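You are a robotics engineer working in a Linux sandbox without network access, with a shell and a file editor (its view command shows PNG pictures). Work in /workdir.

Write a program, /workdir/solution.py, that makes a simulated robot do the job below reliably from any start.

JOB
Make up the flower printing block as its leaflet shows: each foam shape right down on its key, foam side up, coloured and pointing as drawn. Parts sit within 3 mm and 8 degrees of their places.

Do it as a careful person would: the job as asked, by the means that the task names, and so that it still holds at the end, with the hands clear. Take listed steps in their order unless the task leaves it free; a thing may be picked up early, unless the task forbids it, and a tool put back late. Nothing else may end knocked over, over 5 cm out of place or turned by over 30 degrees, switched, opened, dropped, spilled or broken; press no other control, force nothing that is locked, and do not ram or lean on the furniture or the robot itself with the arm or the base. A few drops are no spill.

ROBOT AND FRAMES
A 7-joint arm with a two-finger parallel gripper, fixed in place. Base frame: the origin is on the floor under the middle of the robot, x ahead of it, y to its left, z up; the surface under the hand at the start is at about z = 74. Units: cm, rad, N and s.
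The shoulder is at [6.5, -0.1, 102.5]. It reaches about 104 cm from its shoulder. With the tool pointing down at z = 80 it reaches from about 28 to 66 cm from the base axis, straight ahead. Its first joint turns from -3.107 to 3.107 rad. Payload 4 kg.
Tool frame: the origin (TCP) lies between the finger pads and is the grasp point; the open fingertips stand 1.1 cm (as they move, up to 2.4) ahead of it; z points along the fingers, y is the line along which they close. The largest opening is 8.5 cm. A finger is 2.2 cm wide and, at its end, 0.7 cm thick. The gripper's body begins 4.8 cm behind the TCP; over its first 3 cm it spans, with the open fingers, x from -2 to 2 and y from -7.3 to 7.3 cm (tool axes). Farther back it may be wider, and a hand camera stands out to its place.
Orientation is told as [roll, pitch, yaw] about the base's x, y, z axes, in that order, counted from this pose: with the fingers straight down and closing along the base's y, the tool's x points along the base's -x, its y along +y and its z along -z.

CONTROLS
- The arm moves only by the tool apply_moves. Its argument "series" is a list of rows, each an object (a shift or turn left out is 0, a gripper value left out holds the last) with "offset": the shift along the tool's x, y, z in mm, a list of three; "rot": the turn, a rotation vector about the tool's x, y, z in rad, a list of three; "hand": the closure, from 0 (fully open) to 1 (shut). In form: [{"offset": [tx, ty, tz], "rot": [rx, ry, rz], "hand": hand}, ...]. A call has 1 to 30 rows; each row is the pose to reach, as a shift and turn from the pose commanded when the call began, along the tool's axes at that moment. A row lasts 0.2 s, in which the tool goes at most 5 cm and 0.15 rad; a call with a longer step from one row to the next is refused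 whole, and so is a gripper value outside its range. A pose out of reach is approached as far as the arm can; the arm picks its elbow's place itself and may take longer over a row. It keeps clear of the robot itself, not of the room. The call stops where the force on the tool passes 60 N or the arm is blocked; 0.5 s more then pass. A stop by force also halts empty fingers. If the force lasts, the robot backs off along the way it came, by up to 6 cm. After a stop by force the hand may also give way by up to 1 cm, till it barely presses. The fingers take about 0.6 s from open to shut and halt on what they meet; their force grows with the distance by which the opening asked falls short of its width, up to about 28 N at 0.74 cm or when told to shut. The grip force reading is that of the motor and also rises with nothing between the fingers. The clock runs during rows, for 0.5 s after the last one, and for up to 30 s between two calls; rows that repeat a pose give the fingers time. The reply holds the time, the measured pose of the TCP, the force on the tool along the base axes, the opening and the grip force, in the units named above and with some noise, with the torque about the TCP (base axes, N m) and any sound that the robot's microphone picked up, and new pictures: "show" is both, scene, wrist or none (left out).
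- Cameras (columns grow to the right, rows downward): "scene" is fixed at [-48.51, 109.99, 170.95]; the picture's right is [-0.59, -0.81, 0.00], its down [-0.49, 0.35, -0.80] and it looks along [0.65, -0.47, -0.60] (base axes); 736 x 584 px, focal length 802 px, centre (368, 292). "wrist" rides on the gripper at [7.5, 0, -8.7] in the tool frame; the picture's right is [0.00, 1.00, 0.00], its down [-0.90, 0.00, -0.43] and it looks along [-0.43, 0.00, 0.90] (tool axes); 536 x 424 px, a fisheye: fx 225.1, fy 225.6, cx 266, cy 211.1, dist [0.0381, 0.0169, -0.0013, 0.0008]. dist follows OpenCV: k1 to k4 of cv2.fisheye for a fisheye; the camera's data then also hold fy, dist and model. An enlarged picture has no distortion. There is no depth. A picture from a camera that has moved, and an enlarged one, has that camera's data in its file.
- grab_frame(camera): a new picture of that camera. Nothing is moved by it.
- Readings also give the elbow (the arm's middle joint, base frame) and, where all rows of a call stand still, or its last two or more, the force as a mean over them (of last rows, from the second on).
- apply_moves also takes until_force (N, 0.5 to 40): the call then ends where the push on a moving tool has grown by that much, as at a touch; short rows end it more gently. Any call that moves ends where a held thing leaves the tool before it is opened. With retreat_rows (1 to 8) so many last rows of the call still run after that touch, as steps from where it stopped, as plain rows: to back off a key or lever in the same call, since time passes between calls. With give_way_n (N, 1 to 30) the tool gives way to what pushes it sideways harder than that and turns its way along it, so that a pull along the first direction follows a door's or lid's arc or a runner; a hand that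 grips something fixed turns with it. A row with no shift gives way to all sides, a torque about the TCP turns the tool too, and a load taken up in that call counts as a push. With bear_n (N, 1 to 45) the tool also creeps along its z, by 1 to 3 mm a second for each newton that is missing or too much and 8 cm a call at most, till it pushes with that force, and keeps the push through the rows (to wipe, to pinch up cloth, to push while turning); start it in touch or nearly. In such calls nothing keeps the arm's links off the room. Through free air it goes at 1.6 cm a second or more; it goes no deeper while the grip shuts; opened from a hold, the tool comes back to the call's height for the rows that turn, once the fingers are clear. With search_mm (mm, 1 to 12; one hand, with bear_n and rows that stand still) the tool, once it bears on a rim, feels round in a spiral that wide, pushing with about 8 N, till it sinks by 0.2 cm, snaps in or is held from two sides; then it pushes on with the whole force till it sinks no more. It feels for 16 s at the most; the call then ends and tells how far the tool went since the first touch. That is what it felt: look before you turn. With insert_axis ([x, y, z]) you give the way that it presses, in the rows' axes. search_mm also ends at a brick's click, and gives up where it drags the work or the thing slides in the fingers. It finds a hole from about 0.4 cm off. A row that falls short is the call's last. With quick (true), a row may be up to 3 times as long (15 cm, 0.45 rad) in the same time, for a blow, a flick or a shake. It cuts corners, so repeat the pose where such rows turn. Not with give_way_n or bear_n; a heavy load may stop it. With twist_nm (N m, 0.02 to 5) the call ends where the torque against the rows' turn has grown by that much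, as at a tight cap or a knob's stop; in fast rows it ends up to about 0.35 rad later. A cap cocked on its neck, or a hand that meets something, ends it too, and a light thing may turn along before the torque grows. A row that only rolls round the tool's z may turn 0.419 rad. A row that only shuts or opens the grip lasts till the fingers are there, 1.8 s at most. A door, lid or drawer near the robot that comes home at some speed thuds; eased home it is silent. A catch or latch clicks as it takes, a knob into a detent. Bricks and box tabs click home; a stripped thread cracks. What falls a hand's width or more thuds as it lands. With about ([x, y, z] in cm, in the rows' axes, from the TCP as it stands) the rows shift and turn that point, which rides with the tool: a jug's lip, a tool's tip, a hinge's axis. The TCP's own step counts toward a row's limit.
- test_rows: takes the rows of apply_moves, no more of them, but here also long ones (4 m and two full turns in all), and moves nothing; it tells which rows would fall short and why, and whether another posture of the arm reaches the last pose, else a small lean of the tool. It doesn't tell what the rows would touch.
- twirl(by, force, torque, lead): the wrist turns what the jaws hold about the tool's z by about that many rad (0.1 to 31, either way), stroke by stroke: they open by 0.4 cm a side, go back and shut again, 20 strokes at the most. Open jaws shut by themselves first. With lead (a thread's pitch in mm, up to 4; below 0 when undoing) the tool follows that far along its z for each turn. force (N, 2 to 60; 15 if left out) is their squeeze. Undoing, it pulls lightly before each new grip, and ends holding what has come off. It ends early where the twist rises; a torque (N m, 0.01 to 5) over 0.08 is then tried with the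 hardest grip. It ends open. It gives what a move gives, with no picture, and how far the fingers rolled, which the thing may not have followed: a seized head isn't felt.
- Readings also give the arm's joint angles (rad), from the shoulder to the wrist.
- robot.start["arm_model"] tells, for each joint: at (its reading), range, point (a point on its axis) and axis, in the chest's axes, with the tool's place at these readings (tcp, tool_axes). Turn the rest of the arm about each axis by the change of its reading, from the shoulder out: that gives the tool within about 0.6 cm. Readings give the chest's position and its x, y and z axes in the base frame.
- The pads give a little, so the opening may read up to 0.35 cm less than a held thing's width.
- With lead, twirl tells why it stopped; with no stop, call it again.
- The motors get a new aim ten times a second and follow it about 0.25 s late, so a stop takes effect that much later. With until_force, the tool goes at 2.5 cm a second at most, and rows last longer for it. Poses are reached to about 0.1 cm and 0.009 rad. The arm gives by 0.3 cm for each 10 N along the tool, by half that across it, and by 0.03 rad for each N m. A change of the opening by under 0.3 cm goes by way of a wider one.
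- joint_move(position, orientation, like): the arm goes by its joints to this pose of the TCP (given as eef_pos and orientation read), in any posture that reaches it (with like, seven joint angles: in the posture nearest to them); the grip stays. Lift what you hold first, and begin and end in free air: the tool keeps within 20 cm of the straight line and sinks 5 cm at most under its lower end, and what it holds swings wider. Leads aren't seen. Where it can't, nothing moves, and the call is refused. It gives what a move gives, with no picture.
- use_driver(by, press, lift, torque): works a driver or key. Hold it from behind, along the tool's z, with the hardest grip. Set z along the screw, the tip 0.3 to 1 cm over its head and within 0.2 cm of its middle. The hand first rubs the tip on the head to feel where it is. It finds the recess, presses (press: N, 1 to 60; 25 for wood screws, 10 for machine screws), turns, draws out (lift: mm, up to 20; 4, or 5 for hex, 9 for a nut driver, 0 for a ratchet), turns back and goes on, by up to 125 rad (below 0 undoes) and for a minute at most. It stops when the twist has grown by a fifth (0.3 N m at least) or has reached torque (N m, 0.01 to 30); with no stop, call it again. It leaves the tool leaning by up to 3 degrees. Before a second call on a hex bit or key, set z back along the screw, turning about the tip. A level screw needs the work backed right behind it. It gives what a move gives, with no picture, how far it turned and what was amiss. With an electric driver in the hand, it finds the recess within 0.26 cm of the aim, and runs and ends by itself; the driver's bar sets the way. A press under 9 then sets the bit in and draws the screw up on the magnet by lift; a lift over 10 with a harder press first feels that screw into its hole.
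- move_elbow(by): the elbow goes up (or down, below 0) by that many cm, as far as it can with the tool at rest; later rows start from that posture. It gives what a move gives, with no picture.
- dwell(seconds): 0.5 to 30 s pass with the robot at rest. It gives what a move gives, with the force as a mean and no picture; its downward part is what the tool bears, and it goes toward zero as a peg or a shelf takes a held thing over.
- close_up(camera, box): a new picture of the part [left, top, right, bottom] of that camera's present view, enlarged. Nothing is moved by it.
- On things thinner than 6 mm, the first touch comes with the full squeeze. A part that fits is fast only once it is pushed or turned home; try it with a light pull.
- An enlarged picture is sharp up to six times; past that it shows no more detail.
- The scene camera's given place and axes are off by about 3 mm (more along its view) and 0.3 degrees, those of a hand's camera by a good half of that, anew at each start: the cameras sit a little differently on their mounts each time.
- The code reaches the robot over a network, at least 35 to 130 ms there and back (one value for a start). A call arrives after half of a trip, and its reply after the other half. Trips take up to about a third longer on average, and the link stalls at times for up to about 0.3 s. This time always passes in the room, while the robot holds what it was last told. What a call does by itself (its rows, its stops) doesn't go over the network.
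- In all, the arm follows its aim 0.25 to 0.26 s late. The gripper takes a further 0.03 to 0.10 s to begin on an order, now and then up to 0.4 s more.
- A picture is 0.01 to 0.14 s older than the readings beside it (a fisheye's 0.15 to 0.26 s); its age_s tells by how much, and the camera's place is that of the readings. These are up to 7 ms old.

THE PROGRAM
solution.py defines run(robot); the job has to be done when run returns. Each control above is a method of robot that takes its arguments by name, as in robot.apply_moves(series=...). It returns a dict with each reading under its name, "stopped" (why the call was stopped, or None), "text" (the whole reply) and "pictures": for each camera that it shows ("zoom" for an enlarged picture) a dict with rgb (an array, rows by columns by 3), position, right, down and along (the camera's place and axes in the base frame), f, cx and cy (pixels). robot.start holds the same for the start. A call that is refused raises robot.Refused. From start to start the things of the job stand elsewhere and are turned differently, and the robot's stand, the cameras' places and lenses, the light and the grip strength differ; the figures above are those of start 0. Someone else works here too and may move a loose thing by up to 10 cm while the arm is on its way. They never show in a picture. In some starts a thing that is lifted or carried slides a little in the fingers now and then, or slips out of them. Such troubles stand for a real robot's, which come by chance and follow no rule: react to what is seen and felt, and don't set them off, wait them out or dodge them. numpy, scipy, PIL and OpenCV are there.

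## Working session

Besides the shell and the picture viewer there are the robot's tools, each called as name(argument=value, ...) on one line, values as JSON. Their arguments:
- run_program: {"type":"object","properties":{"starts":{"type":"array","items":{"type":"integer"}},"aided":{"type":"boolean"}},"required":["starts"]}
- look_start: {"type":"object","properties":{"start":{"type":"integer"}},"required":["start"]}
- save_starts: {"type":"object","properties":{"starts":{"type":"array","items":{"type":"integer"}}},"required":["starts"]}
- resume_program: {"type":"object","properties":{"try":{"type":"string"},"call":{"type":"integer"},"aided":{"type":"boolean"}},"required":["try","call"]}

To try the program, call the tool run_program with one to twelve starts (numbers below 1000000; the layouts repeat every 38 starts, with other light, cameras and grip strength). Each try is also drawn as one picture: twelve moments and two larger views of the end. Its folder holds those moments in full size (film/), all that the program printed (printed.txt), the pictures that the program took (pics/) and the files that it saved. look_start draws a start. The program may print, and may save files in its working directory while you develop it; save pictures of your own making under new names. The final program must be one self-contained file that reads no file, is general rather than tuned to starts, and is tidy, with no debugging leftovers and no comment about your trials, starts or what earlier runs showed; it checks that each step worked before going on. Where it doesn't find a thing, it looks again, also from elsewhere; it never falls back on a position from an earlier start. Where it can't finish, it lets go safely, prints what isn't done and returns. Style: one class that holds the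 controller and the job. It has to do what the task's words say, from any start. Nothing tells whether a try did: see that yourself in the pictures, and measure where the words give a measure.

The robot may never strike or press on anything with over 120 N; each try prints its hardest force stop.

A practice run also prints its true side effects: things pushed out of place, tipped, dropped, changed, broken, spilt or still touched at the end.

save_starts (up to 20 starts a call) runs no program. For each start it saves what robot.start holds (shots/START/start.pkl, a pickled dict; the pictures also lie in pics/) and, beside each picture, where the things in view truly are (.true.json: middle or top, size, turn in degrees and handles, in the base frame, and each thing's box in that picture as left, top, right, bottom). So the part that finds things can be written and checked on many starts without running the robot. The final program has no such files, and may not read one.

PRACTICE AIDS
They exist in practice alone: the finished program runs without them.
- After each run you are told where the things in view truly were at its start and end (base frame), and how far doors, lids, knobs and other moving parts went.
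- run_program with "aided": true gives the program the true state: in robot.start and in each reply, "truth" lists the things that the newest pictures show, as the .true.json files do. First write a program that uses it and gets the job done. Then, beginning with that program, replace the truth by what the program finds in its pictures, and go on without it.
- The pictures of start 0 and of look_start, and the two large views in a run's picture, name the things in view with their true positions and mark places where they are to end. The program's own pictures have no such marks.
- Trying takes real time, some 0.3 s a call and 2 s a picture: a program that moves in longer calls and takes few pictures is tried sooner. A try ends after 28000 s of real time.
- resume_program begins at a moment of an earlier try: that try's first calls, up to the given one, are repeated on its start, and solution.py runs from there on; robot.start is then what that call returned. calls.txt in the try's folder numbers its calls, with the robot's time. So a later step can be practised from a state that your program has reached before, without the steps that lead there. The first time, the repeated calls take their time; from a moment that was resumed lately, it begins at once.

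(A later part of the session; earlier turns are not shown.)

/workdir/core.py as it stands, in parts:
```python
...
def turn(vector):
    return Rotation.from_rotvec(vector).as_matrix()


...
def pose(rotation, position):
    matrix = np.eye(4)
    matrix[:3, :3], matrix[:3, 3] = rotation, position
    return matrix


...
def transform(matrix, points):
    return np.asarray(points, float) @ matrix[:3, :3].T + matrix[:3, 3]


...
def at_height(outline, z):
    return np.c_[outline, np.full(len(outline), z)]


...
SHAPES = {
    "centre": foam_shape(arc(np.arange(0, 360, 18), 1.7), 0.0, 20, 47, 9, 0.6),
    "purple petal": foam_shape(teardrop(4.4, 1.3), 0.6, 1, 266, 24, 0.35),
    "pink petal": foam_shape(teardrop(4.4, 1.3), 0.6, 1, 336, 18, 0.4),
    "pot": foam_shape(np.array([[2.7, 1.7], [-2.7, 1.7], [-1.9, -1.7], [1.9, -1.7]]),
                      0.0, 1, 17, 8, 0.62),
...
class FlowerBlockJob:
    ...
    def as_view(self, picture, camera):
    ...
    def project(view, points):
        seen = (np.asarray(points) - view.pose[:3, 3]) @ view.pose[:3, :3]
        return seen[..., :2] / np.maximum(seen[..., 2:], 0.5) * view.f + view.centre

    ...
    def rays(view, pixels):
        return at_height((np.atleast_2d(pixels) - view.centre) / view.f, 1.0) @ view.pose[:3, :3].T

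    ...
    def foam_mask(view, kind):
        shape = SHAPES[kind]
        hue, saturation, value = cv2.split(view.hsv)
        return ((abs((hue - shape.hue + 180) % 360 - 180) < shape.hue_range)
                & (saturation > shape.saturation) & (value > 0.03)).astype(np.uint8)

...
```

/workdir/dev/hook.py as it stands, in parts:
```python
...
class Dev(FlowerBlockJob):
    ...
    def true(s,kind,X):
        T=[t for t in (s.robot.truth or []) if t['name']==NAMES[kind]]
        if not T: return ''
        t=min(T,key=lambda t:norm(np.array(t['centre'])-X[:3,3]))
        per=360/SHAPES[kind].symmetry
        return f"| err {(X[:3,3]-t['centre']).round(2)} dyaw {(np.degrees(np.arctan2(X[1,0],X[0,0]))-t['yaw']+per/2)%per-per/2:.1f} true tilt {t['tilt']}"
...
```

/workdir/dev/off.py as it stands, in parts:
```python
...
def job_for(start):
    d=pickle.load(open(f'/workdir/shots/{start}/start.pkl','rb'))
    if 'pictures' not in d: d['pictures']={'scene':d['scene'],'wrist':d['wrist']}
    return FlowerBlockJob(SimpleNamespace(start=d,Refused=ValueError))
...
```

```bash
cd /workdir && sed -n 800,1170p core.py
```

```text
                if piece:
                    return piece
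                if sighting.doubt < 1:
                    self.note_sightings(self.look(sighting.position, 18.0, 30.0))
        return None

    # ------------------------------------------------------------------ planning grasps

    @staticmethod
    def grips(shape):
        """The ways to pinch a shape, in its frame: the closing axis, the width and the points touched."""
        narrowest = np.ptp(shape.outline[:, 1])
        levels = np.linspace(-HALF_THICK, HALF_THICK, 14)
        found = []
        for normal in [*shape.normals, np.array([1.0, 0.0])]:
            if any(abs(normal @ grip.axis[:2]) > 0.999 for grip in found):
                continue
            tangent = np.array([-normal[1], normal[0]])
            depth, run = shape.outline @ normal, shape.outline @ tangent
            spans = [run[depth > depth.max() - 0.01], run[depth < depth.min() + 0.01]]
            low, high = max(span.min() for span in spans), min(span.max() for span in spans)
            width = np.ptp(depth)
            skew = max(0, low - high) / width
            if skew > 0.25:
                continue
            middle = (low + high) / 2
            touched = [np.array([[*(side * normal + np.clip(middle, span.min(), span.max()) * tangent), z]
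                                 for z in levels]) for side, span in zip((depth.max(), depth.min()), spans)]
            firm = high - low > 0.2 and width < narrowest + 0.05
            found.append(SimpleNamespace(
                axis=np.r_[normal, 0], width=width, touched=touched, firm=firm,
                cost=0.0 if firm else 0.4 + 0.4 * (high - low < 0.2) + 6 * skew))
        middle = shape.pocket + np.array([[x, y, 0] for x in np.linspace(-0.5, 0.5, 5)
                                          for y in np.linspace(-0.5, 0.5, 14) * narrowest * 0.9])
        found.append(SimpleNamespace(axis=UP, width=2 * HALF_THICK, firm=False, cost=0.3,
                                     touched=[middle + HALF_THICK * UP, middle - HALF_THICK * UP]))
        return found

    def set_down_leans(self, kind, hold, width):
        """Ways to lean the hand so that the held piece comes down as nearly foam up as may be:
        costs, and the directions in the tool frame that then point up."""
        normal = hold[:3, 2]
        leans = np.vstack([arc(np.arange(0, 360, 10), 1.0) * angle for angle in np.radians(np.arange(5, 66, 5))])
        ups = np.vstack([normal, -UP, Rotation.from_rotvec(at_height(leans, 0)).apply(-UP)])
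        hand = np.vstack([self.hand_points(width), self.hand_points(width + 0.8)])
        margin = 0.08 + 0.12 * np.maximum(0, -hand[:, 2:])
        drop = (transform(hold, SHAPES[kind].corners) @ ups.T).min(0) - (hand @ ups.T - margin).min(0)
        left = np.arccos(np.clip(ups @ normal, -1, 1))
        lean = np.arccos(np.clip(-ups[:, 2], -1, 1))
        costs = (np.minimum(left / 0.6, 2) ** 2 + 2 * left + 0.5 * lean ** 2 + 100 * (lean > 1.15)
                 + 4 * np.maximum(drop, 0) + 100 * (drop > 0.6))
        return costs, ups

    def grasp_attitudes(self, piece):
        """Every attitude of the hand worth trying on this piece, the most natural first."""
        rotation, found = piece.pose[:3, :3], []
        for grip in self.grips(SHAPES[piece.kind]):
            axis = rotation @ grip.axis
            if abs(axis[2]) > 0.7:
                continue
            middle = transform(piece.pose, np.mean(grip.touched, axis=(0, 1)))
            down = unit(axis * axis[2] - UP)
            square = np.arctan2(np.cross(down, -rotation[:, 2]) @ axis, -down @ rotation[:, 2])
            pitches = [*np.radians([0, 8, -8, 16, -16, 25, -25, 35, -35, 45, -45, 55, -55])]
            pitches += [square] * int(0.05 < abs(square) < 0.9)
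            for pitch in pitches:
                for roll in np.radians([0, 7, -7, 14, -14]):
                    along = turn(pitch * axis) @ down
                    x_axis = np.cross(axis, along)
                    attitude = turn(roll * x_axis) @ np.c_[x_axis, axis, along]
                    cost = grip.cost + 0.8 * tilt_of(-attitude) + 5 * abs(roll)
                    direct = piece.flat and grip.firm and pitch == roll == 0
                    for flip in (1, -1):
                        found.append(SimpleNamespace(
                            grip=grip, middle=middle, attitude=attitude * [flip, flip, 1],
                            direct=direct, cost=cost + 2 * (not direct)))
        return sorted(found, key=lambda each: each.cost)

    def deepest_grasp(self, piece, option, heights):
        """The best free place for the fingers in this attitude, with its cost; None if there is none."""
        grip, attitude = option.grip, option.attitude
        touched = [(transform(piece.pose, side) - option.middle) @ attitude for side in grip.touched]
        tip = self.tip(grip.width)
        lowest = min(side[:, 2].max() for side in touched)
        places = np.array([(x, 0, lowest - short - tip) for x in (0, 0.45, -0.45)
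                           for short in np.arange(0.0, 1.3, 0.05)])
        reach = np.min([np.where(abs(side[:, 0] - places[:, :1]) < 1.0,
                                 np.clip(places[:, 2:] + tip - side[:, 2], 0, 1), 0).max(1)
                        * np.mean((abs(side[:, 0] - places[:, :1]) < 1.0), axis=1) ** 0.5
                        for side in touched], axis=0)
        best = None
        for room, penalty in ((0.7, 0.0), (0.35, 0.5)):
            opening = min(grip.width + 2 * room, FULL_OPENING)
            hand = np.vstack([self.hand_points(opening), self.hand_points(grip.width)])
            margin = 0.18 + 0.15 * np.maximum(0, -hand[:, 2])
            points = option.middle + (places[:, None] + hand) @ attitude.T
            free = (self.over_ground(heights, points) > margin).all(1) & (reach > 0.35)
            costs = penalty + 5 * (1 - reach) ** 1.5 + 0.5 * abs(places[:, 0]) - 0.01 * places[:, 2]
            for i in np.flatnonzero(free):
                if best is None or costs[i] < best.cost:
                    best = SimpleNamespace(tool=pose(attitude, option.middle + attitude @ places[i]), cost=costs[i],
                                           opening=opening, width=grip.width, direct=option.direct and reach[i] > 0.8)
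        return best

    def plan_grasps(self, piece, place):
        """Grasps for this piece, best first. A direct one also suits setting it on its key."""
        heights, spin, plans = self.obstacle_map(piece), self.spin(), []
        for option in self.grasp_attitudes(piece):
            if len(plans) >= 6 and option.cost > sorted(plan.cost for plan in plans)[1]:
                break
            rough = pose(option.attitude, option.middle - 1.9 * option.attitude[:, 2])
            if not (self.in_reach(rough) and self.in_reach(self.backed_off(rough))):
                continue
            plan = self.deepest_grasp(piece, option, heights)
            if plan is None:
                continue
            hold = inv(plan.tool) @ piece.pose
            plan.direct = plan.direct and bool(self.seating_poses(place, hold))
            plan.cost += option.cost + 0.12 * abs(self.to_polar(plan.tool)[3] - spin)
            if plan.direct:
                plan.cost += 0.05 * min(abs(self.to_polar(each)[3] - self.to_polar(plan.tool)[3])
                                        for each in self.seating_poses(place, hold))
            else:
                plan.cost += 2 * option.direct + self.set_down_leans(piece.kind, hold, plan.width)[0].min()
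            plans.append(plan)
        return sorted(plans, key=lambda plan: plan.cost)

    @staticmethod
    def backed_off(tool, distance=3.2):
        return shifted(tool, -distance * tool[:3, 2])

    def seating_poses(self, place, hold):
        """The reachable tool poses that put the held piece on its key."""
        symmetry = SHAPES[place.kind].symmetry
        tools = [self.seat_of(place) @ level_pose([0, 0, 0], 2 * np.pi * i / symmetry) @ inv(hold)
                 for i in range(symmetry)]
        return [tool for tool in tools if self.in_reach(tool)]

    # ------------------------------------------------------------------ handling

    def pick(self, piece, place):
        """Take the piece up. Returns its pose in the tool frame and whether it can go straight to its key."""
        for _ in range(3):
            plans = self.plan_grasps(piece, place)[:8]
            plan = next((each for each in plans
                         if self.can_go(*self.way_to(self.backed_off(each.tool)), each.tool)), None)
            if plan is None:
                raise RuntimeError("no way to grasp the " + piece.kind)
            self.travel(self.backed_off(plan.tool), plan.opening)
            before = piece.pose
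            self.confirm(piece)
            change = inv(before) @ piece.pose
            if piece.flat and plan.direct or norm(change[:3, 3]) < 0.3 and tilt_of(change) < 0.1:
                break
        grasp = piece.pose @ inv(before) @ plan.tool
        self.move(self.backed_off(grasp, 1.8))
        if self.feel(grasp, force=5.0, step=0.3):
            if (grasp[:3, 3] - self.tool[:3, 3]) @ grasp[:3, 2] > 0.35:
                raise RuntimeError("the fingers met something on the way down")
            self.move(self.backed_off(self.tool, 0.15))
        hold = inv(self.tool) @ piece.pose
        hold[1, 3] = (inv(grasp) @ piece.pose)[1, 3]
        self.set_opening(plan.width - SQUEEZE)
        if abs(self.opening - plan.width) > 0.35:
            raise RuntimeError("the fingers did not close on the " + piece.kind)
        self.held = piece.kind
        self.move(shifted(self.tool, 1.5 * UP), self.raised(self.tool), step=1.5)
        return hold, plan.direct and piece.flat

    def confirm(self, piece):
        """Look once more from just above the piece, and refine its pose."""
        view = self.zoom(piece.pose[:3, 3], 4.5)
        blob = self.loose_blob(view, piece.kind, transform(piece.pose, 0.5 * UP), 2.0)
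        if blob is None:
            if tilt_of(piece.pose) > 1.0:
                return
            raise RuntimeError("the %s is no longer where it was" % piece.kind)
        piece.blobs.append(blob)
        piece.pose = self.fit_shape(piece.kind, piece.pose, piece.blobs, [1, 1, 1, 0.5, 0.5, 0.5])
        self.settle(piece)
        if piece.match < 0.75:
            raise RuntimeError("the %s is no longer where it was" % piece.kind)

    def see_hold(self, kind, hold):
        """The held piece's pose in the tool frame, and whether it is still as it was gripped."""
        view = self.zoom(transform(self.tool @ hold, 0.5 * UP), 4.0)
        view.pose = inv(view.tool) @ view.pose
        mask = self.foam_mask(view, kind) * (1 - view.hidden)
        near = np.zeros_like(mask)
        around = transform(hold, SHAPES[kind].corners * [1.15, 1.25, 1] + 0.4 * np.sign(SHAPES[kind].corners))
        cv2.fillConvexPoly(near, cv2.convexHull(self.project(view, around).astype(np.int32)), 1)
        mask = cv2.morphologyEx(mask * near, cv2.MORPH_OPEN, np.ones((5, 5), np.uint8))
        contours = cv2.findContours(mask, cv2.RETR_EXTERNAL, cv2.CHAIN_APPROX_NONE)[0]
        unseen = cv2.dilate(view.hidden | (1 - near), np.ones((7, 7), np.uint8))
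        contour = np.vstack([each[:, 0] for each in contours] + [np.zeros((0, 2), int)])
        contour = contour[unseen[contour[:, 1], contour[:, 0]] == 0]
        if len(contour) < 60:
            return hold, False
        blobs = [SimpleNamespace(view=view, mask=mask, contour=contour)]
        kept = self.fit_shape(kind, hold, blobs, [0.5, 0.1, 0.01, 0.01, 0.01, 0.3], scales=(0.3, 0.1, 0.04, 0.02))
        free = self.fit_shape(kind, kept, blobs, [1, 0.2, 0.3, 0.05, 0.4, 0.4], scales=(0.2, 0.08, 0.03, 0.02))
        misfits = [self.mean_misfit(kind, each, blobs) for each in (kept, free)]
        self.debug_hold(kind, hold, kept, free, misfits, blobs)
        if misfits[0] < misfits[1] + 0.015 and misfits[0] < 0.07:
            return kept, True
        return (free if misfits[1] < 0.07 else hold), False

    def free_spots(self, near):
        """Places on the board, clear of the other shapes, the nearest first."""
        spots = transform(self.block, [(side * x, y, BOARD_Z) for side in (1, -1)
                                       for x in (15.5, 18, 20.5, 23) for y in np.arange(-10, 11, 2.5)])
        others = np.array([each.position for each in self.sightings if each.doubt < 3] + [[0, 0, 0]])
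        room = norm(spots[:, None, :2] - others[:, :2], axis=2).min(1)
        radius = norm((spots - self.shoulder)[:, :2], axis=1)
        costs = (3 * np.maximum(0, 8.0 - room) + 0.05 * norm(spots - near, axis=1)
                 + 0.3 * np.maximum(0, abs(radius - 47) - 10))
        return spots[np.argsort(costs)]

    def set_down(self, kind, hold):
        """Lay the held piece on a free part of the board, foam up if the grip allows it."""
        width, spin = self.opening, self.spin()
        costs, ups = self.set_down_leans(kind, hold, width)
        corners, hand = transform(hold, SHAPES[kind].corners), self.hand_points(width + 0.8)
        heights, options = self.height_map(), []
        for rank, spot in enumerate(self.free_spots(self.tool[:3, 3])[:6]):
            for i in np.argsort(costs)[:12]:
                for yaw in np.radians(np.arange(0, 360, 20)):
                    rotation = turn(yaw * UP) @ TOOL_DOWN @ turn_onto(ups[i], -UP)
                    position = spot - rotation @ hold[:3, 3] * [1, 1, 0]
                    position[2] -= min((np.vstack([corners, hand]) @ rotation[2]).min(), 9)
                    tool = pose(rotation, position)
                    if (self.in_reach(tool) and self.in_reach(self.raised(self.backed_off(tool)))
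                            and self.over_ground(heights, transform(tool, hand)).min() > -0.05):
                        polar = self.to_polar(tool)
                        options.append((costs[i] + 0.3 * rank + 0.1 * abs(polar[3] - spin)
                                        + 0.4 * max(0, abs(polar[3]) - 2) * (1 + 3 * norm(polar[4:])),
                                        len(options), tool, spot))
        for _, _, tool, spot in sorted(options)[:12]:
            if self.can_go(*self.way_to(tool), self.backed_off(tool)):
                self.travel(shifted(tool, 1.0 * UP))
                self.feel(shifted(tool, -0.8 * UP), force=3.0, step=0.15)
                self.move(shifted(self.tool, 0.05 * UP))
                self.let_go(0.4)
                self.add_sighting(kind, spot + UP, -1.0)
                return
        raise RuntimeError("no free place to lay the %s down" % kind)

    def let_go(self, room):
        self.set_opening(self.opening + 2 * room)
        self.held = None
        self.move(self.backed_off(self.tool, 2.5), step=0.8)

    def press_on(self, tool):
        """Lower the held piece onto its key. Returns how far above its seat it came to rest."""
        self.feel(shifted(tool, -0.3 * UP), force=6.0, step=0.1)
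        return self.tool[2, 3] - tool[2, 3]

    def seat(self, place, hold):
        """Set the held piece on its key. Returns its hold if it is still in the hand, else None."""
        spin = self.spin()
        tools = sorted(self.seating_poses(place, hold), key=lambda each: abs(self.to_polar(each)[3] - spin))
        self.travel(shifted(tools[0], 1.9 * UP))
        hold, steady = self.see_hold(place.kind, hold)
        tools = self.seating_poses(place, hold)
        if not steady or not tools:
            return hold
        spins = np.array([self.to_polar(each)[3] for each in tools]) - self.spin()
        if place.kind == "centre":
            # Its slot can't be seen from above, but lies along a pair of corners: try each pair.
            onward = -np.sign(self.spin()) * spins
            tools = [tools[i] for i in np.argsort(onward) if -0.16 < onward[i] < np.pi - 0.16]
        else:
            tools = [tools[int(np.argmin(abs(spins)))]]
        for tool in tools:
            self.move(shifted(self.tool, max(0, tool[2, 3] + KEY_HEIGHT + 0.25 - self.tool[2, 3]) * UP),
                      shifted(tool, (KEY_HEIGHT + 0.25) * UP))
            gap = self.press_on(tool)
            self.debug("press", gap, tool)
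            if 0.2 < gap < KEY_HEIGHT - 0.1 or 0.2 < gap and len(tools) == 1:
                self.read(self.robot.apply_moves(series=self.rows([self.tool] * 3), bear_n=12, search_mm=3))
                gap = self.tool[2, 3] - tool[2, 3]
                self.debug("search", gap, tool)
            if gap < 0.2:
                self.feel(shifted(self.tool, -0.6 * UP), force=10.0, step=0.1)
                self.debug("home", self.tool[2, 3] - tool[2, 3], tool)
                self.let_go(0.4)
                return None
        self.move(shifted(self.tool, 1.5 * UP))
        return hold

    # ------------------------------------------------------------------ the job

    def seat_errors(self, place, views):
        """How far the shape on this key is from its seat: sideways, in height, in heading and in tilt."""
        seat = self.seat_of(place)
        top = transform(seat, HALF_THICK * UP)
        blobs = []
        for view in views:
            near = [blob for blob in self.blobs(view, place.kind, top[2]) if norm(blob.position - top) < 1.5]
            blobs += [max(near, key=lambda blob: blob.area)] if near else []
        if not blobs:
            return np.full(4, np.inf)
        found = self.fit_shape(place.kind, seat, blobs, [1, 1, 0.3, 0.15, 0.15, 0.5])
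        if self.overlap(place.kind, found, blobs) < 0.85:
            return np.full(4, np.inf)
        error = inv(seat) @ found
        heading = 0.0 if place.kind == "centre" else abs(yaw_of(error))
        return np.array([norm(error[:2, 3]), error[2, 3], heading, tilt_of(error)])

    def check_places(self, places):
        """Look at these places from two sides, and note which of them hold their shapes properly."""
        middle = np.mean([self.seat_of(place)[:3, 3] for place in places], axis=0)
        radius = 4.5 + max(norm(self.seat_of(place)[:3, 3] - middle) for place in places)
        across = unit(np.cross(UP, middle - self.shoulder))
        views = [self.look(middle, radius, 16 + radius, aside=side * across, opening=6.0) for side in (7.0, -7.0)]
        for place in places:
            errors = self.seat_errors(place, views)
            self.debug("check " + place.kind, errors.round(3), None)
            place.done = bool(np.all(errors < [0.25, 0.2, 0.12, 0.1]))
            if not place.done and np.isfinite(errors[0]):
                self.add_sighting(place.kind, transform(self.seat_of(place), HALF_THICK * UP), -1.0)

    def fill(self, place):
        """One attempt at one place: fetch a piece, and set it on the key or lay it ready for that."""
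        piece = self.find(place.kind)
        if piece is None:
            raise LookupError("no loose %s is to be seen" % place.kind)
        try:
            hold, direct = self.pick(piece, place)
            hold = self.seat(place, hold) if direct else self.see_hold(place.kind, hold)[0]
            if hold is not None:
                self.set_down(place.kind, hold)
                return
        except (RuntimeError, self.robot.Refused) as trouble:
            print("Trying again:", trouble)
            self.recover(piece)
            return
        self.check_places([place])
        self.recheck_block(self.look_at_block())

    def recover(self, piece):
        """Free the hand after a mishap and look where the piece has got to."""
        point = self.tool[:3, 3] * [1, 1, 0] + (self.block[2, 3] + BOARD_Z) * UP
        self.empty_hand()
        self.note_sightings(self.look(point, 18.0, 30.0, opening=FULL_OPENING))

    def empty_hand(self):
        self.let_go(0.4)

    def debug(self, *a):
        pass

    def debug_hold(self, *a):
        pass

    def run(self):
        self.find_block()
        self.calibrate()
        self.survey()
        for place in self.places:
            for _ in range(8):
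                if not place.done:
                    self.fill(place)
        self.check_places(self.places)
        print([place.done for place in self.places])
        self.travel(shifted(self.tool, 5 * UP))


def run(robot):
    FlowerBlockJob(robot).run()
```

```bash
cd /workdir && cat dev/hook.py && cat lg.py && cat dev/off.py && cat dev/t1.py && python -c "
import json;d=json.load(open('shots/25/pics/000_scene.true.json'));print(json.dumps(d)[:3000])"
```

```text
import pickle, time, traceback
NAMES={'centre':'flower centre','purple petal':'purple petal','pink petal':'pink petal','pot':'pot shape','leaf':'leaf shape','stem':'flower stem','raindrop':'raindrop shape'}
class Spy:
    def __init__(s,robot):
        s._r=robot; s.start=robot.start; s.Refused=robot.Refused; s.truth=robot.start.get('truth'); s.t=0; s.n=0; s.last=None
    def __getattr__(s,k):
        def f(**kw):
            r=getattr(s._r,k)(**kw); s.n+=1
            if r.get('truth'): s.truth=r['truth']
            s.t=r.get('t',s.t); s.last=r
            if k=='test_rows' and 'fall short' in r['text']: print('   test_rows:',r['text'][:170])
            if kw.get('search_mm'): print('   search:',r['text'].split('\n')[-1][:250])
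            return r
        return f
class Dev(FlowerBlockJob):
    log=[]; tag=''
    def p(s,*a): print(f'[{s.robot.t:.0f}s c{s.robot.n}]',*a)
    def as_view(s,picture,camera):
        v=super().as_view(picture,camera)
        st=[f.name for f in traceback.extract_stack() if f.name not in('zoom','look','as_view','look_at_block')]
        s.log.append(dict(png=cv2.imencode('.png',picture['rgb'])[1],tag=st[-1]+' '+s.tag,pic={k:x for k,x in picture.items() if k!='rgb'},camera=camera,tool=s.tool,opening=s.opening,truth=s.robot.truth,block=s.block,mount_error=s.mount_error,mount=s.mount(),done=[p.done for p in s.places],n=s.robot.n))
        return v
    def true(s,kind,X):
        T=[t for t in (s.robot.truth or []) if t['name']==NAMES[kind]]
        if not T: return ''
        t=min(T,key=lambda t:norm(np.array(t['centre'])-X[:3,3]))
        per=360/SHAPES[kind].symmetry
        return f"| err {(X[:3,3]-t['centre']).round(2)} dyaw {(np.degrees(np.arctan2(X[1,0],X[0,0]))-t['yaw']+per/2)%per-per/2:.1f} true tilt {t['tilt']}"
    def calibrate(s):
        s.p('coarse',s.block[:3,3].round(2),round(np.degrees(yaw_of(s.block)),2))
        super().calibrate()
        s.p('block',s.block[:3,3].round(3),round(np.degrees(yaw_of(s.block)),2),'mount',s.mount_error[:3,3].round(3),turn_of(s.mount_error[:3,:3]).round(4))
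    def recheck_block(s,view):
        b,ok=s.fit_block([view],False); c=inv(s.block)@b
        if not ok or norm(c[:2,3])>0.06: s.p('  block change',ok,c[:2,3].round(2),round(np.degrees(yaw_of(c)),2))
        return super().recheck_block(view)
    def survey(s,*a):
        super().survey(*a)
        s.p('survey',a,'; '.join(f"{e.kind[:4]} {transform(inv(s.block),e.position)[:2].round().astype(int).tolist()} {e.doubt:.1f}" for e in sorted(s.sightings,key=lambda e:(e.kind,e.doubt)) if e.doubt<3))
    def inspect(s,kind,position):
        s.tag=kind; i=len(s.log); pc=super().inspect(kind,position)
        if pc is None: s.p('inspect',kind,'NONE at',transform(inv(s.block),position)[:2].round(1),'pic',i)
        else: s.p('inspect',kind,transform(inv(s.block),pc.pose[:3,3]).round(1),f'tilt {np.degrees(tilt_of(pc.pose)):.0f} flat {pc.flat} match {pc.match:.2f} pic {i}',s.true(kind,pc.pose))
        return pc
    def plan_grasps(s,piece,place):
        t=time.process_time(); P=super().plan_grasps(piece,place)
        if not P: s.p('  no plans')
        elif not P[0].direct or P[0].cost>1: q=P[0]; s.p(f'  plan n{len(P)} cost {q.cost:.2f} w {q.width:.2f} open {q.opening:.1f} direct {q.direct} lean {np.degrees(tilt_of(-q.tool)):.0f} cpu {time.process_time()-t:.1f}')
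        return P
    def confirm(s,pc):
        super().confirm(pc)
        if not pc.flat or pc.match<.95: s.p(f'  confirm tilt {np.degrees(tilt_of(pc.pose)):.0f} flat {pc.flat} match {pc.match:.2f}',s.true(pc.kind,pc.pose))
    def debug_hold(s,kind,hold,kept,free,m,blobs):
        d=lambda X:np.r_[(X[:3,3]-hold[:3,3]).round(2),np.degrees(turn_of(X[:3,:3]@hold[:3,:3].T)).round(1)].tolist()
        s.log[-1].update(hold=hold,kind=kind)
        s.p('  hold kept',d(kept),'free',d(free),np.round(m,3),'pic',len(s.log)-1,s.true(kind,s.tool@kept))
    def debug(s,what,v,tool):
        if tool is None: s.p('  '+what,v)
        else: s.p(f'  {what} gap {v:.2f} dxy',(s.tool[:2,3]-tool[:2,3]).round(2),'F',s.force)
    def set_down(s,kind,hold):
        super().set_down(kind,hold); s.p(f'  set down, lean {np.degrees(tilt_of(-s.tool)):.0f}')
def run(robot):
    job=Dev(Spy(robot))
    try: job.run()
    finally:
        pickle.dump(job.log,open('log.pkl','wb')); job.p('END')
import pickle,sys,cv2,numpy as np
# usage: lg.py log.pkl cols w idx... (or tag=...)
L=pickle.load(open(sys.argv[1],'rb')); cols,w=int(sys.argv[2]),int(sys.argv[3])
idx=[]
for a in sys.argv[4:]:
    if a.startswith('tag='): idx+=[i for i,z in enumerate(L) if str(z['tag']).startswith(a[4:])]
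    elif '-' in a: x,y=a.split('-'); idx+=list(range(int(x),min(int(y)+1,len(L))))
    else: idx.append(int(a))
cells=[]
for k in idx:
    z=L[k]; i=z['rgb'] if 'rgb' in z else cv2.imdecode(z['png'],1)
    i=i[...,::-1]; s=w/max(i.shape[:2])
    i=cv2.resize(i,None,fx=s,fy=s,interpolation=cv2.INTER_AREA)[:w,:w]
    c=np.zeros((w,w,3),np.uint8);c[:i.shape[0],:i.shape[1]]=i
    cv2.putText(c,f"{k} {z['tag']}",(3,12),0,0.42,(0,255,255),1); cells.append(c)
while len(cells)%cols: cells.append(np.zeros((w,w,3),np.uint8))
cv2.imwrite('/tmp/a.png',np.vstack([np.hstack(cells[i:i+cols]) for i in range(0,len(cells),cols)]))
import sys,pickle; sys.path.insert(0,'/workdir')
from core import *
np.set_printoptions(suppress=True,linewidth=200)
def job_for(start):
    d=pickle.load(open(f'/workdir/shots/{start}/start.pkl','rb'))
    if 'pictures' not in d: d['pictures']={'scene':d['scene'],'wrist':d['wrist']}
    return FlowerBlockJob(SimpleNamespace(start=d,Refused=ValueError))
def view_of(j,z):
    j.tool=z['tool'];j.opening=z['opening'];j.block=z['block'];j.mount_error=z['mount_error'];j.mounts=[z['mount']]*50
    for p,d in zip(j.places,z['done']): p.done=d
    return j.as_view(dict(z['pic'],rgb=cv2.imdecode(z['png'],1)),z['camera'])
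def draw(j,v,kind,T,col=(255,255,255),im=None):
    if im is None: im=(255*(v.rgb[...,::-1]/255.)**.6).astype(np.uint8).copy()
    a,b=j.foam_edges(SHAPES[kind],transform(inv(T),v.pose[:3,3]))
    for p,q in zip(j.project(v,transform(T,a)),j.project(v,transform(T,b))): cv2.line(im,tuple((p*16).astype(int).tolist()),tuple((q*16).astype(int).tolist()),col,1,cv2.LINE_AA,4)
    return im
from off import *
import time,json
for i in range(28):
    j=job_for(i); t=time.time()
    sc,B=j.match_block(j.as_view(j.cameras['scene'],'scene'))
    b=[t for t in json.load(open(f'/workdir/shots/{i}/pics/000_scene.true.json'))['things'] if t['name']=='printing block']
    print(i,round(sc,2),B[:2,3],round(np.degrees(yaw_of(B))),b[0]['centre'][:2] if b else '',round(time.time()-t,1),end=' | ')
print()
# pocket offsets and fits
L=pickle.load(open('/workdir/runs/007_start7/log.pkl','rb'))
j=job_for(7); j.mount_error=pose(turn([.0001,.0019,-.0076]),[.203,-.13,-.154]); j.block=level_pose([47.47,2.01,76.5],-np.pi/2)
K={'flower centre':'centre','pink petal':'pink petal','leaf shape':'leaf','pot shape':'pot','flower stem':'stem','raindrop shape':'raindrop'}
for k in (10,14,18,22,26,30):
    kind=K[L[k]['tag']]; t=min([t for t in L[k]['truth'] if t['name']==L[k]['tag']],key=lambda t:norm(np.array(t['centre'][:2])-L[k]['p'][:2]))
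    bl=[]
    for z in L[k:k+2]:
        j.tool=pose(z['R'],z['p']);j.opening=z['w']; v=j.as_view(z,'wrist'); bl.append(j.loose_blob(v,kind,np.array(t['centre'])+[0,0,.6],3))
    for b in (bl[:1],bl):
        t0=time.time();pc=SimpleNamespace(kind=kind,blobs=b,pose=j.solve_pose(kind,b,len(b)>1)); T=pc.pose; j.settle(pc)
        print(kind,len(b),(T[:3,3]-t['centre']).round(2),np.degrees(tilt_of(T)).round(1),round(j.mean_misfit(kind,T,b),3),'|',pc.flat,(pc.pose[:3,3]-t['centre']).round(2),round(np.degrees(yaw_of(pc.pose))-t['yaw'],1),round(pc.match,3),round(j.mean_misfit(kind,pc.pose,b),3),round(time.time()-t0,1))
{"time_s": 0.0, "things": [{"name": "flower centre", "centre": [10.7, 50.3, 75.5], "size": [3.4, 3.4, 1.3], "yaw": 156.0, "tilt": 0, "foot_top_z": [74.9, 76.2], "box": [355, 405, 378, 426]}, {"name": "pink petal", "centre": [9.9, 35.8, 74.6], "size": [4.4, 2.6, 1.3], "yaw": -18.0, "tilt": 0, "foot_top_z": [74.0, 75.3], "box": [455, 415, 473, 442]}, {"name": "purple petal", "centre": [19.7, 64.5, 75.5], "size": [4.4, 2.6, 1.3], "yaw": -54.0, "tilt": 0, "foot_top_z": [74.9, 76.2], "box": [272, 363, 298, 381]}, {"name": "pink petal", "centre": [27.4, 67.0, 75.5], "size": [4.4, 2.6, 1.3], "yaw": 110.0, "tilt": 0, "foot_top_z": [74.9, 76.2], "box": [265, 337, 291, 352]}, {"name": "purple petal", "centre": [30.9, 17.1, 74.6], "size": [4.4, 2.6, 1.3], "yaw": 49.0, "tilt": 0, "foot_top_z": [74.0, 75.3], "box": [550, 339, 575, 357]}, {"name": "pink petal", "centre": [13.1, 70.2, 75.5], "size": [4.4, 2.6, 1.3], "yaw": -96.0, "tilt": 0, "foot_top_z": [74.9, 76.2], "box": [227, 390, 255, 408]}, {"name": "purple petal", "centre": [25.3, 22.4, 74.6], "size": [4.4, 2.6, 1.3], "yaw": 74.0, "tilt": 0, "foot_top_z": [74.0, 75.3], "box": [523, 358, 551, 374]}, {"name": "flower stem",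 "centre": [21.2, 27.7, 74.6], "size": [5.6, 1.4, 1.3], "yaw": 109.0, "tilt": 0, "foot_top_z": [74.0, 75.3], "box": [490, 373, 526, 390]}, {"name": "leaf shape", "centre": [4.6, 46.1, 75.3], "size": [4.8, 2.3, 1.3], "yaw": 104.0, "tilt": 27, "foot_top_z": [73.6, 76.9], "box": [375, 439, 409, 457]}, {"name": "leaf shape", "centre": [48.9, 24.7, 75.5], "size": [4.8, 2.3, 1.3], "yaw": -118.0, "tilt": 0, "foot_top_z": [74.9, 76.2], "box": [497, 281, 521, 294]}, {"name": "pot shape", "centre": [38.7, 28.0, 75.5], "size": [5.4, 3.4, 1.3], "yaw": -35.0, "tilt": 0, "foot_top_z": [74.9, 76.2], "box": [481, 304, 510, 327]}, {"name": "raindrop shape", "centre": [4.2, 57.6, 75.5], "size": [3.6, 2.2, 1.3], "yaw": -52.0, "tilt": 0, "foot_top_z": [74.9, 76.2], "box": [301, 433, 325, 453]}, {"name": "raindrop shape", "centre": [41.8, 39.5, 75.5], "size": [3.6, 2.2, 1.3], "yaw": 119.0, "tilt": 0, "foot_top_z": [74.9, 76.2], "box": [425, 299, 443, 311]}, {"name": "yellow t-shirt", "centre": [55.4, 15.3, 77.2], "corners": [[56.1, 5.2, 74.5], [67.8, 17.1, 74.3], [60.9, 25.5, 74.4], [43.9, 14.7, 74.5]], "top_z": 85.2, "own_corners": [[51.6, 14.5, 74.1], [53.0, 13.2, 74.3], [62.9, 10.0, 74.1], [46.6, 15.1, 74.6]], "lies_open": 0.21, "neck": [60.9, 25.5, 74.4], "box": [498, 224, 600, 308]}]}
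```

```bash
cd /workdir && python lg.py runs/007_start7/log.pkl 2 536 17 21 25 29 && python -c "
import pickle
L=pickle.load(open('runs/007_start7/log.pkl','rb'))
print({k:(v if k not in('rgb','truth','png') else '') for k,v in L[17].items()})
print(L[17]['truth'])
"
```

```text
{'position': array([ -2.09, -50.8 , 161.13]), 'right': array([ 0.7183, -0.6958,  0.    ]), 'down': array([-0.4777, -0.4932, -0.727 ]), 'along': array([ 0.5058,  0.5222, -0.6866]), 'f': 4975.6, 'cx': -1600.0, 'cy': -101.6, 'age_s': 0.047, 'rgb': '', 'tag': 'pink petal under', 'p': array([ 42.1 , -37.91, 118.07]), 'R': array([[-0.09119888,  0.96937373, -0.22802923],
       [-0.3650784 , -0.24558651, -0.89800057],
       [-0.92649907,  0.0013519 ,  0.37629462]]), 'w': 2.58, 'box': [652, 308, 736, 400], 'camera': 'scene', 'truth': ''}
[{'name': 'flower centre', 'centre': [74.8, -3.6, 74.6], 'size': [3.4, 3.4, 1.3], 'yaw': 74.0, 'tilt': 0, 'foot_top_z': [74.0, 75.3]}, {'name': 'pink petal', 'centre': [29.7, -9.6, 74.6], 'size': [4.4, 2.6, 1.3], 'yaw': -110.0, 'tilt': 0, 'foot_top_z': [74.0, 75.3]}, {'name': 'purple petal', 'centre': [44.7, 30.1, 75.5], 'size': [4.4, 2.6, 1.3], 'yaw': -167.0, 'tilt': 0, 'foot_top_z': [74.9, 76.2]}, {'name': 'pink petal', 'centre': [41.8, -39.7, 118.8], 'size': [4.4, 2.6, 1.3], 'yaw': 99.0, 'tilt': 113, 'foot_top_z': [116.4, 121.3]}, {'name': 'purple petal', 'centre': [35.6, -13.6, 75.5], 'size': [4.4, 2.6, 1.3], 'yaw': -11.0, 'tilt': 0, 'foot_top_z': [74.9, 76.2]}, {'name': 'pink petal', 'centre': [29.2, 17.8, 74.6], 'size': [4.4, 2.6, 1.3], 'yaw': -174.0, 'tilt': 0, 'foot_top_z': [74.0, 75.3]}, {'name': 'purple petal', 'centre': [29.8, 2.7, 74.6], 'size': [4.4, 2.6, 1.3], 'yaw': -101.0, 'tilt': 0, 'foot_top_z': [74.0, 75.3]}, {'name': 'flower stem', 'centre': [59.7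, -26.5, 75.5], 'size': [5.6, 1.4, 1.3], 'yaw': -87.0, 'tilt': 0, 'foot_top_z': [74.9, 76.2]}, {'name': 'leaf shape', 'centre': [36.0, 18.0, 75.5], 'size': [4.8, 2.3, 1.3], 'yaw': -105.0, 'tilt': 0, 'foot_top_z': [74.9, 76.2]}, {'name': 'leaf shape', 'centre': [52.9, -25.4, 75.5], 'size': [4.8, 2.3, 1.3], 'yaw': 144.0, 'tilt': 0, 'foot_top_z': [74.9, 76.2]}, {'name': 'pot shape', 'centre': [49.5, -17.1, 75.5], 'size': [5.4, 3.4, 1.3], 'yaw': -179.0, 'tilt': 0, 'foot_top_z': [74.9, 76.2]}, {'name': 'raindrop shape', 'centre': [33.8, 35.0, 74.8], 'size': [3.6, 2.2, 1.3], 'yaw': -36.0, 'tilt': 90, 'foot_top_z': [73.2, 76.5]}, {'name': 'raindrop shape', 'centre': [65.7, -18.6, 74.6], 'size': [3.6, 2.2, 1.3], 'yaw': -99.0, 'tilt': 0, 'foot_top_z': [74.0, 75.3]}, {'name': 'yellow t-shirt', 'centre': [45.0, -38.4, 77.2], 'corners': [[38.3, -46.0, 74.5], [55.0, -45.9, 74.3], [56.1, -35.0, 74.4], [36.4, -30.7, 74.5]], 'top_z': 85.2, 'own_corners': [[41.8, -36.2, 74.1], [41.8, -38.2, 74.3], [46.6, -47.4, 74.1], [38.6, -32.2, 74.6]], 'lies_open': 0.21, 'neck': [56.1, -35.0, 74.4]}]
```

View /tmp/a.png

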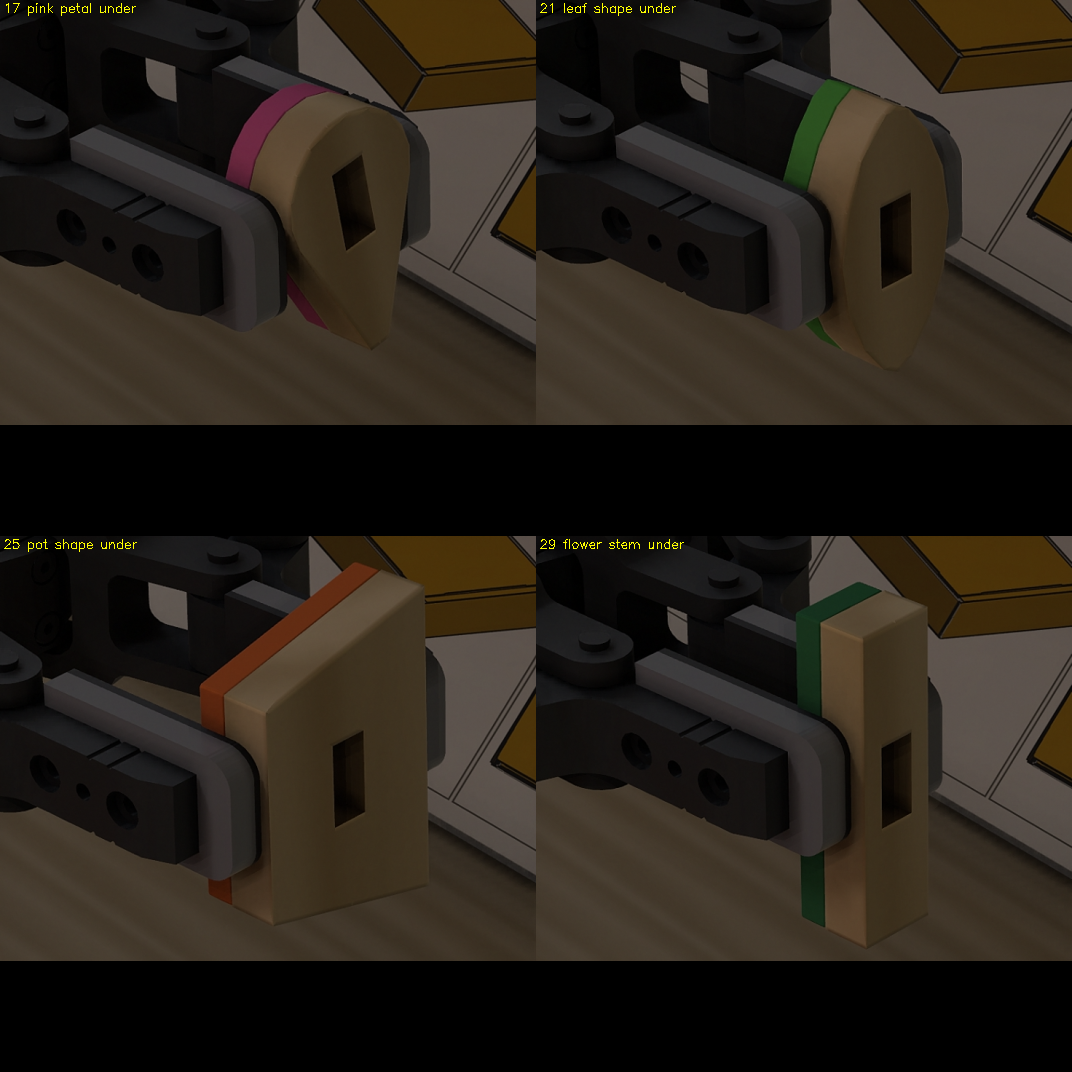

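```bash
cd /workdir/dev && cat > pk.py <<'EOF'
from off import *
L=pickle.load(open('/workdir/runs/007_start7/log.pkl','rb'))
j=job_for(7)
ims=[]
for k,kind,name in ((17,'pink petal','pink petal'),(21,'leaf','leaf shape'),(25,'pot','pot shape'),(29,'stem','flower stem')):
    z=L[k]; v=j.as_view(z,'scene')
    Tt=pose(z['R'],z['p'])
    m=j.foam_mask(v,kind); m=cv2.morphologyEx(m,cv2.MORPH_OPEN,np.ones((3,3),np.uint8))
    im=(255*(v.rgb[...,::-1]/255.)**.5).astype(np.uint8)
    ims.append(cv2.resize(im[80:520,260:620],None,fx=2,fy=2,interpolation=cv2.INTER_CUBIC) if k==17 else None)
    print(v.rgb.shape)
cv2.imwrite('/tmp/a.png',ims[0])
EOF
python pk.py
```

```text
(584, 736, 3)
(584, 736, 3)
(584, 736, 3)
(584, 736, 3)
```

View /tmp/a.png

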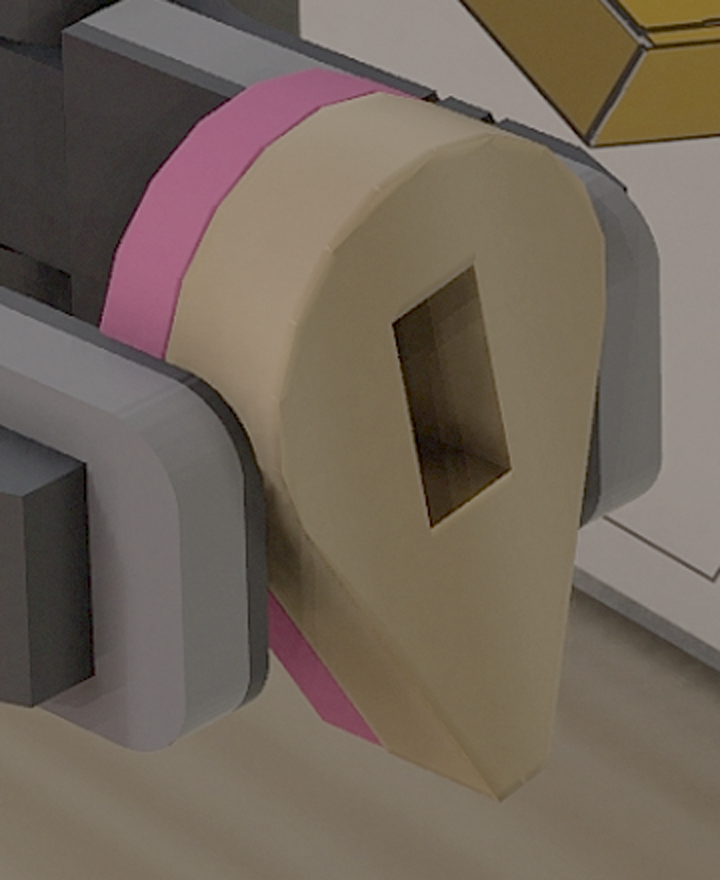

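```bash
cd /workdir/dev && cat > pk.py <<'EOF'
from off import *
L=pickle.load(open('/workdir/runs/007_start7/log.pkl','rb'))
j=job_for(7)
z=L[17]; v=j.as_view(z,'scene')
px=lambda p:(np.array(p,float)+.5)/2-.5+[260,80]
O=SHAPES['pink petal'].outline
rim=px([(284,478),(280,410),(296,325),(330,250),(378,188),(435,148),(492,137),(546,148),(584,182),(603,235),(605,300)])
tips=px([(501,801),(539,773)])
foamtop=px([(322,722)]); foamfoot=px([(383,745)])
pocket=px([(474,263),(393,323),(431,528),(511,469)])
Tt=pose(z['R'],z['p'])
def segd(P,A):
    a=A;b=np.roll(A,-1,0);d=b-a;t=np.clip(((P[:,None]-a)*d).sum(-1)/(d*d).sum(-1),0,1)
    return norm(P[:,None]-a-t[...,None]*d,axis=2).min(1)
best=None
for s in (1,-1):
  for yaw in (0,np.pi):
    T0=Tt@pose(turn([np.pi,0,0])@turn([0,0,yaw]),[0,0,1.9])
    def f(x):
        T=pose(turn(x[3:6])@T0[:3,:3],T0[:3,3]+x[:3])
        A=j.project(v,transform(T,at_height(O,-.65)))
        t=j.project(v,transform(T,[[-2.2,s*x[6],-.65],[-2.2,-s*x[6],-.65],[-2.2,s*x[6],.65],[-2.2,s*x[6],x[7]]]))
        return np.r_[segd(rim,A),(t-np.vstack([tips,foamtop,foamfoot])).ravel(),x[:3]*.3]
    r=least_squares(f,np.r_[np.zeros(6),.19,.2])
    if best is None or r.cost<best[0]: best=(r.cost,r.x,pose(turn(r.x[3:6])@T0[:3,:3],T0[:3,3]+r.x[:3]),r.fun)
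print(best[0],best[1].round(2),best[3].round(1)); T=best[2]
v2=SimpleNamespace(pose=inv(T)@v.pose,f=v.f,centre=v.centre)
def onp(P):
    r=j.rays(v2,P); return v2.pose[:3,3]+r*(-.65-v2.pose[2,3])/r[:,2:]
P=onp(pocket); print(P.round(3),P.mean(0)); print(onp(rim).round(2))
for k in('pink petal','raindrop','pot'):
    M=cv2.moments(SHAPES[k].outline.astype(np.float32)); print(k,M['m10']/M['m00'],M['m01']/M['m00'],SHAPES[k].outline.mean(0))
EOF
python pk.py; python -c "
import cv2
i=cv2.imread('/workdir/runs/004_start7/pics/005_zoom.png'); print(i.shape)
cv2.imwrite('/tmp/a.png',cv2.resize((255*(i/255.)**.5).astype('uint8'),None,fx=1.5,fy=1.5,interpolation=cv2.INTER_CUBIC))"
```

```text
3.8054135455094245 [ 0.04  0.07 -0.47 -0.75 -2.94  1.27 -0.16  0.21] [ 0.5  0.7  0.7  0.1  1.   0.9  1.2  0.7  0.6  0.4  0.   0.2 -0.6  0.1 -0.   0.3 -0.5 -0.5  1.1  0.   0.  -0.1]
[[ 1.322  0.332 -0.65 ]
 [ 1.296 -0.321 -0.65 ]
 [-0.146 -0.313 -0.65 ]
 [-0.127  0.339 -0.65 ]] [ 0.58634965  0.00944578 -0.65      ]
[[ 0.8  -1.29 -0.65]
 [ 1.24 -1.23 -0.65]
 [ 1.69 -1.01 -0.65]
 [ 2.01 -0.67 -0.65]
 [ 2.19 -0.26 -0.65]
 [ 2.19  0.2  -0.65]
 [ 2.02  0.62 -0.65]
 [ 1.73  0.99 -0.65]
 [ 1.35  1.22 -0.65]
 [ 0.94  1.3  -0.65]
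 [ 0.53  1.23 -0.65]]
pink petal 0.33015375240185413 -9.907539943045495e-18 [0.92024386 0.        ]
raindrop 0.2455787267289373 2.812213189415729e-17 [ 0.73471183 -0.        ]
pot 0.0 0.09855073570228647 [0. 0.]
(584, 736, 3)
```

View /tmp/a.png

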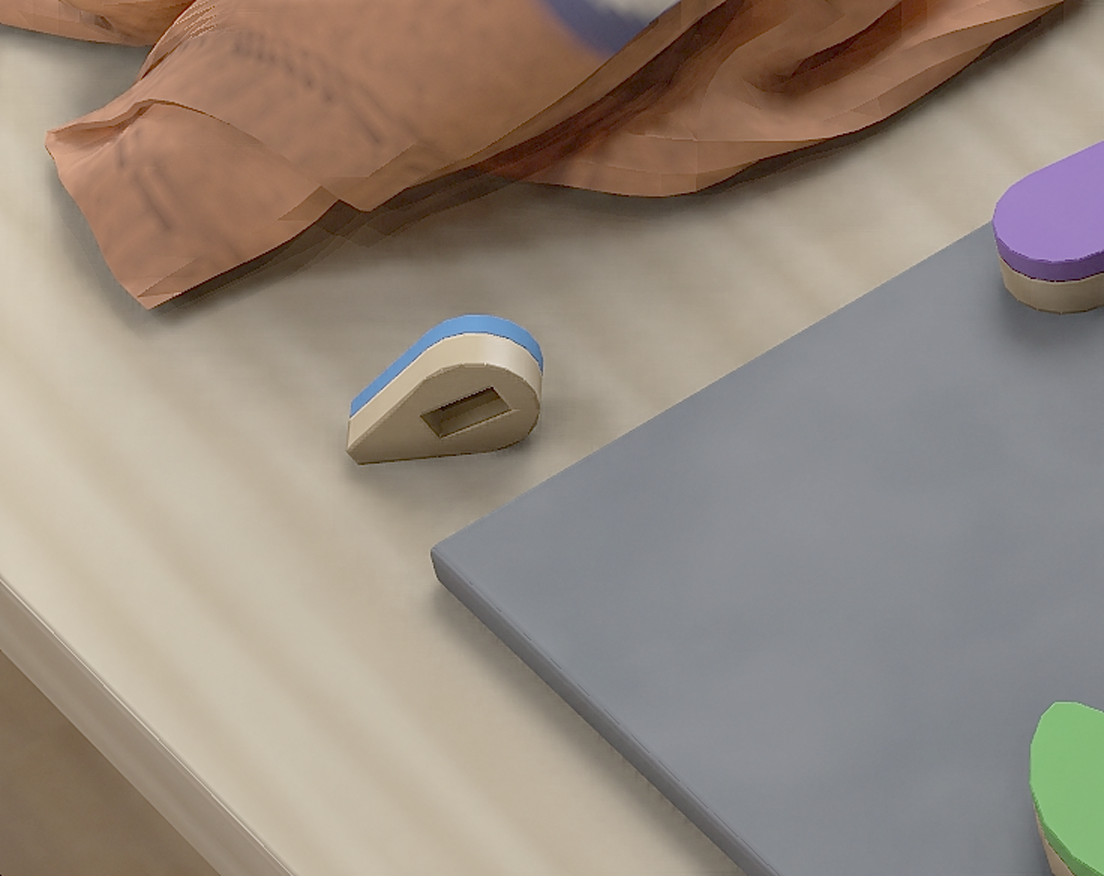

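```bash
cd /workdir && cat runs/004_start7/pics/005_zoom.json; python -c "
import cv2
i=cv2.imread('/workdir/runs/004_start7/pics/005_zoom.png')[200:320,220:375]
cv2.imwrite('/tmp/a.png',cv2.resize((255*(i/255.)**.5).astype('uint8'),None,fx=6,fy=6,interpolation=cv2.INTER_CUBIC))"
```

```text
{"position": [-2.09, -50.8, 161.13], "right": [0.7183, -0.6958, 0.0], "down": [-0.4777, -0.4932, -0.727], "along": [0.5058, 0.5222, -0.6866], "f": 4577.6, "cx": 1582.7, "cy": 128.5, "age_s": 0.044}
```

View /tmp/a.png

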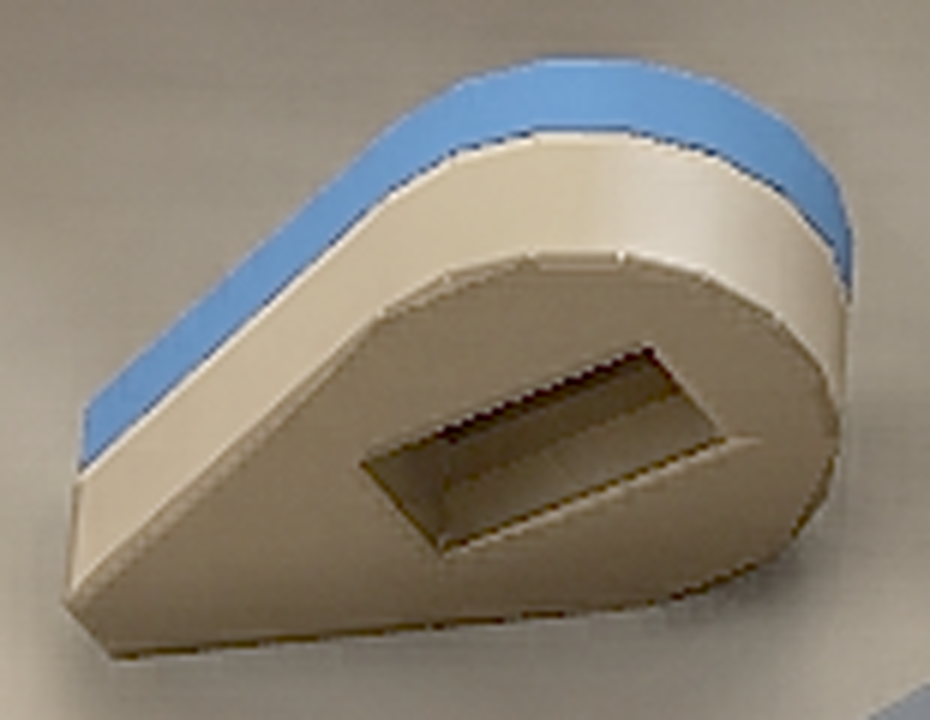

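```bash
cd /workdir/dev && python - <<'EOF'
from off import *
O=SHAPES['raindrop'].outline
P=np.array([(377,316),(447,274),(533,253),(620,253),(707,272),(778,315),(823,375),(838,440),(828,500),(785,552),(650,603),(113,658),(66,600)],float)
Q=np.vstack([O[:10],O[11:12],[[-1.8,.17],[-1.8,-.17]]])
A=np.linalg.lstsq(np.c_[P,np.ones(len(P))],Q,rcond=None)[0]
print((np.c_[P,np.ones(len(P))]@A-Q).round(2).T)
K=np.c_[[(361,461),(649,345),(727,441),(442,553)],np.ones(4)]@A; print(K.round(2),K.mean(0))
EOF
```

```text
[[-0.03 -0.    0.01  0.01  0.02  0.02 -0.01 -0.03 -0.02 -0.02  0.06 -0.01  0.  ]
 [ 0.01  0.01  0.01 -0.   -0.02 -0.01  0.01  0.01  0.01 -0.   -0.02  0.03 -0.03]]
[[-0.24 -0.31]
 [ 1.22 -0.31]
 [ 1.2   0.34]
 [-0.23  0.33]] [0.48785885 0.01285531]
```

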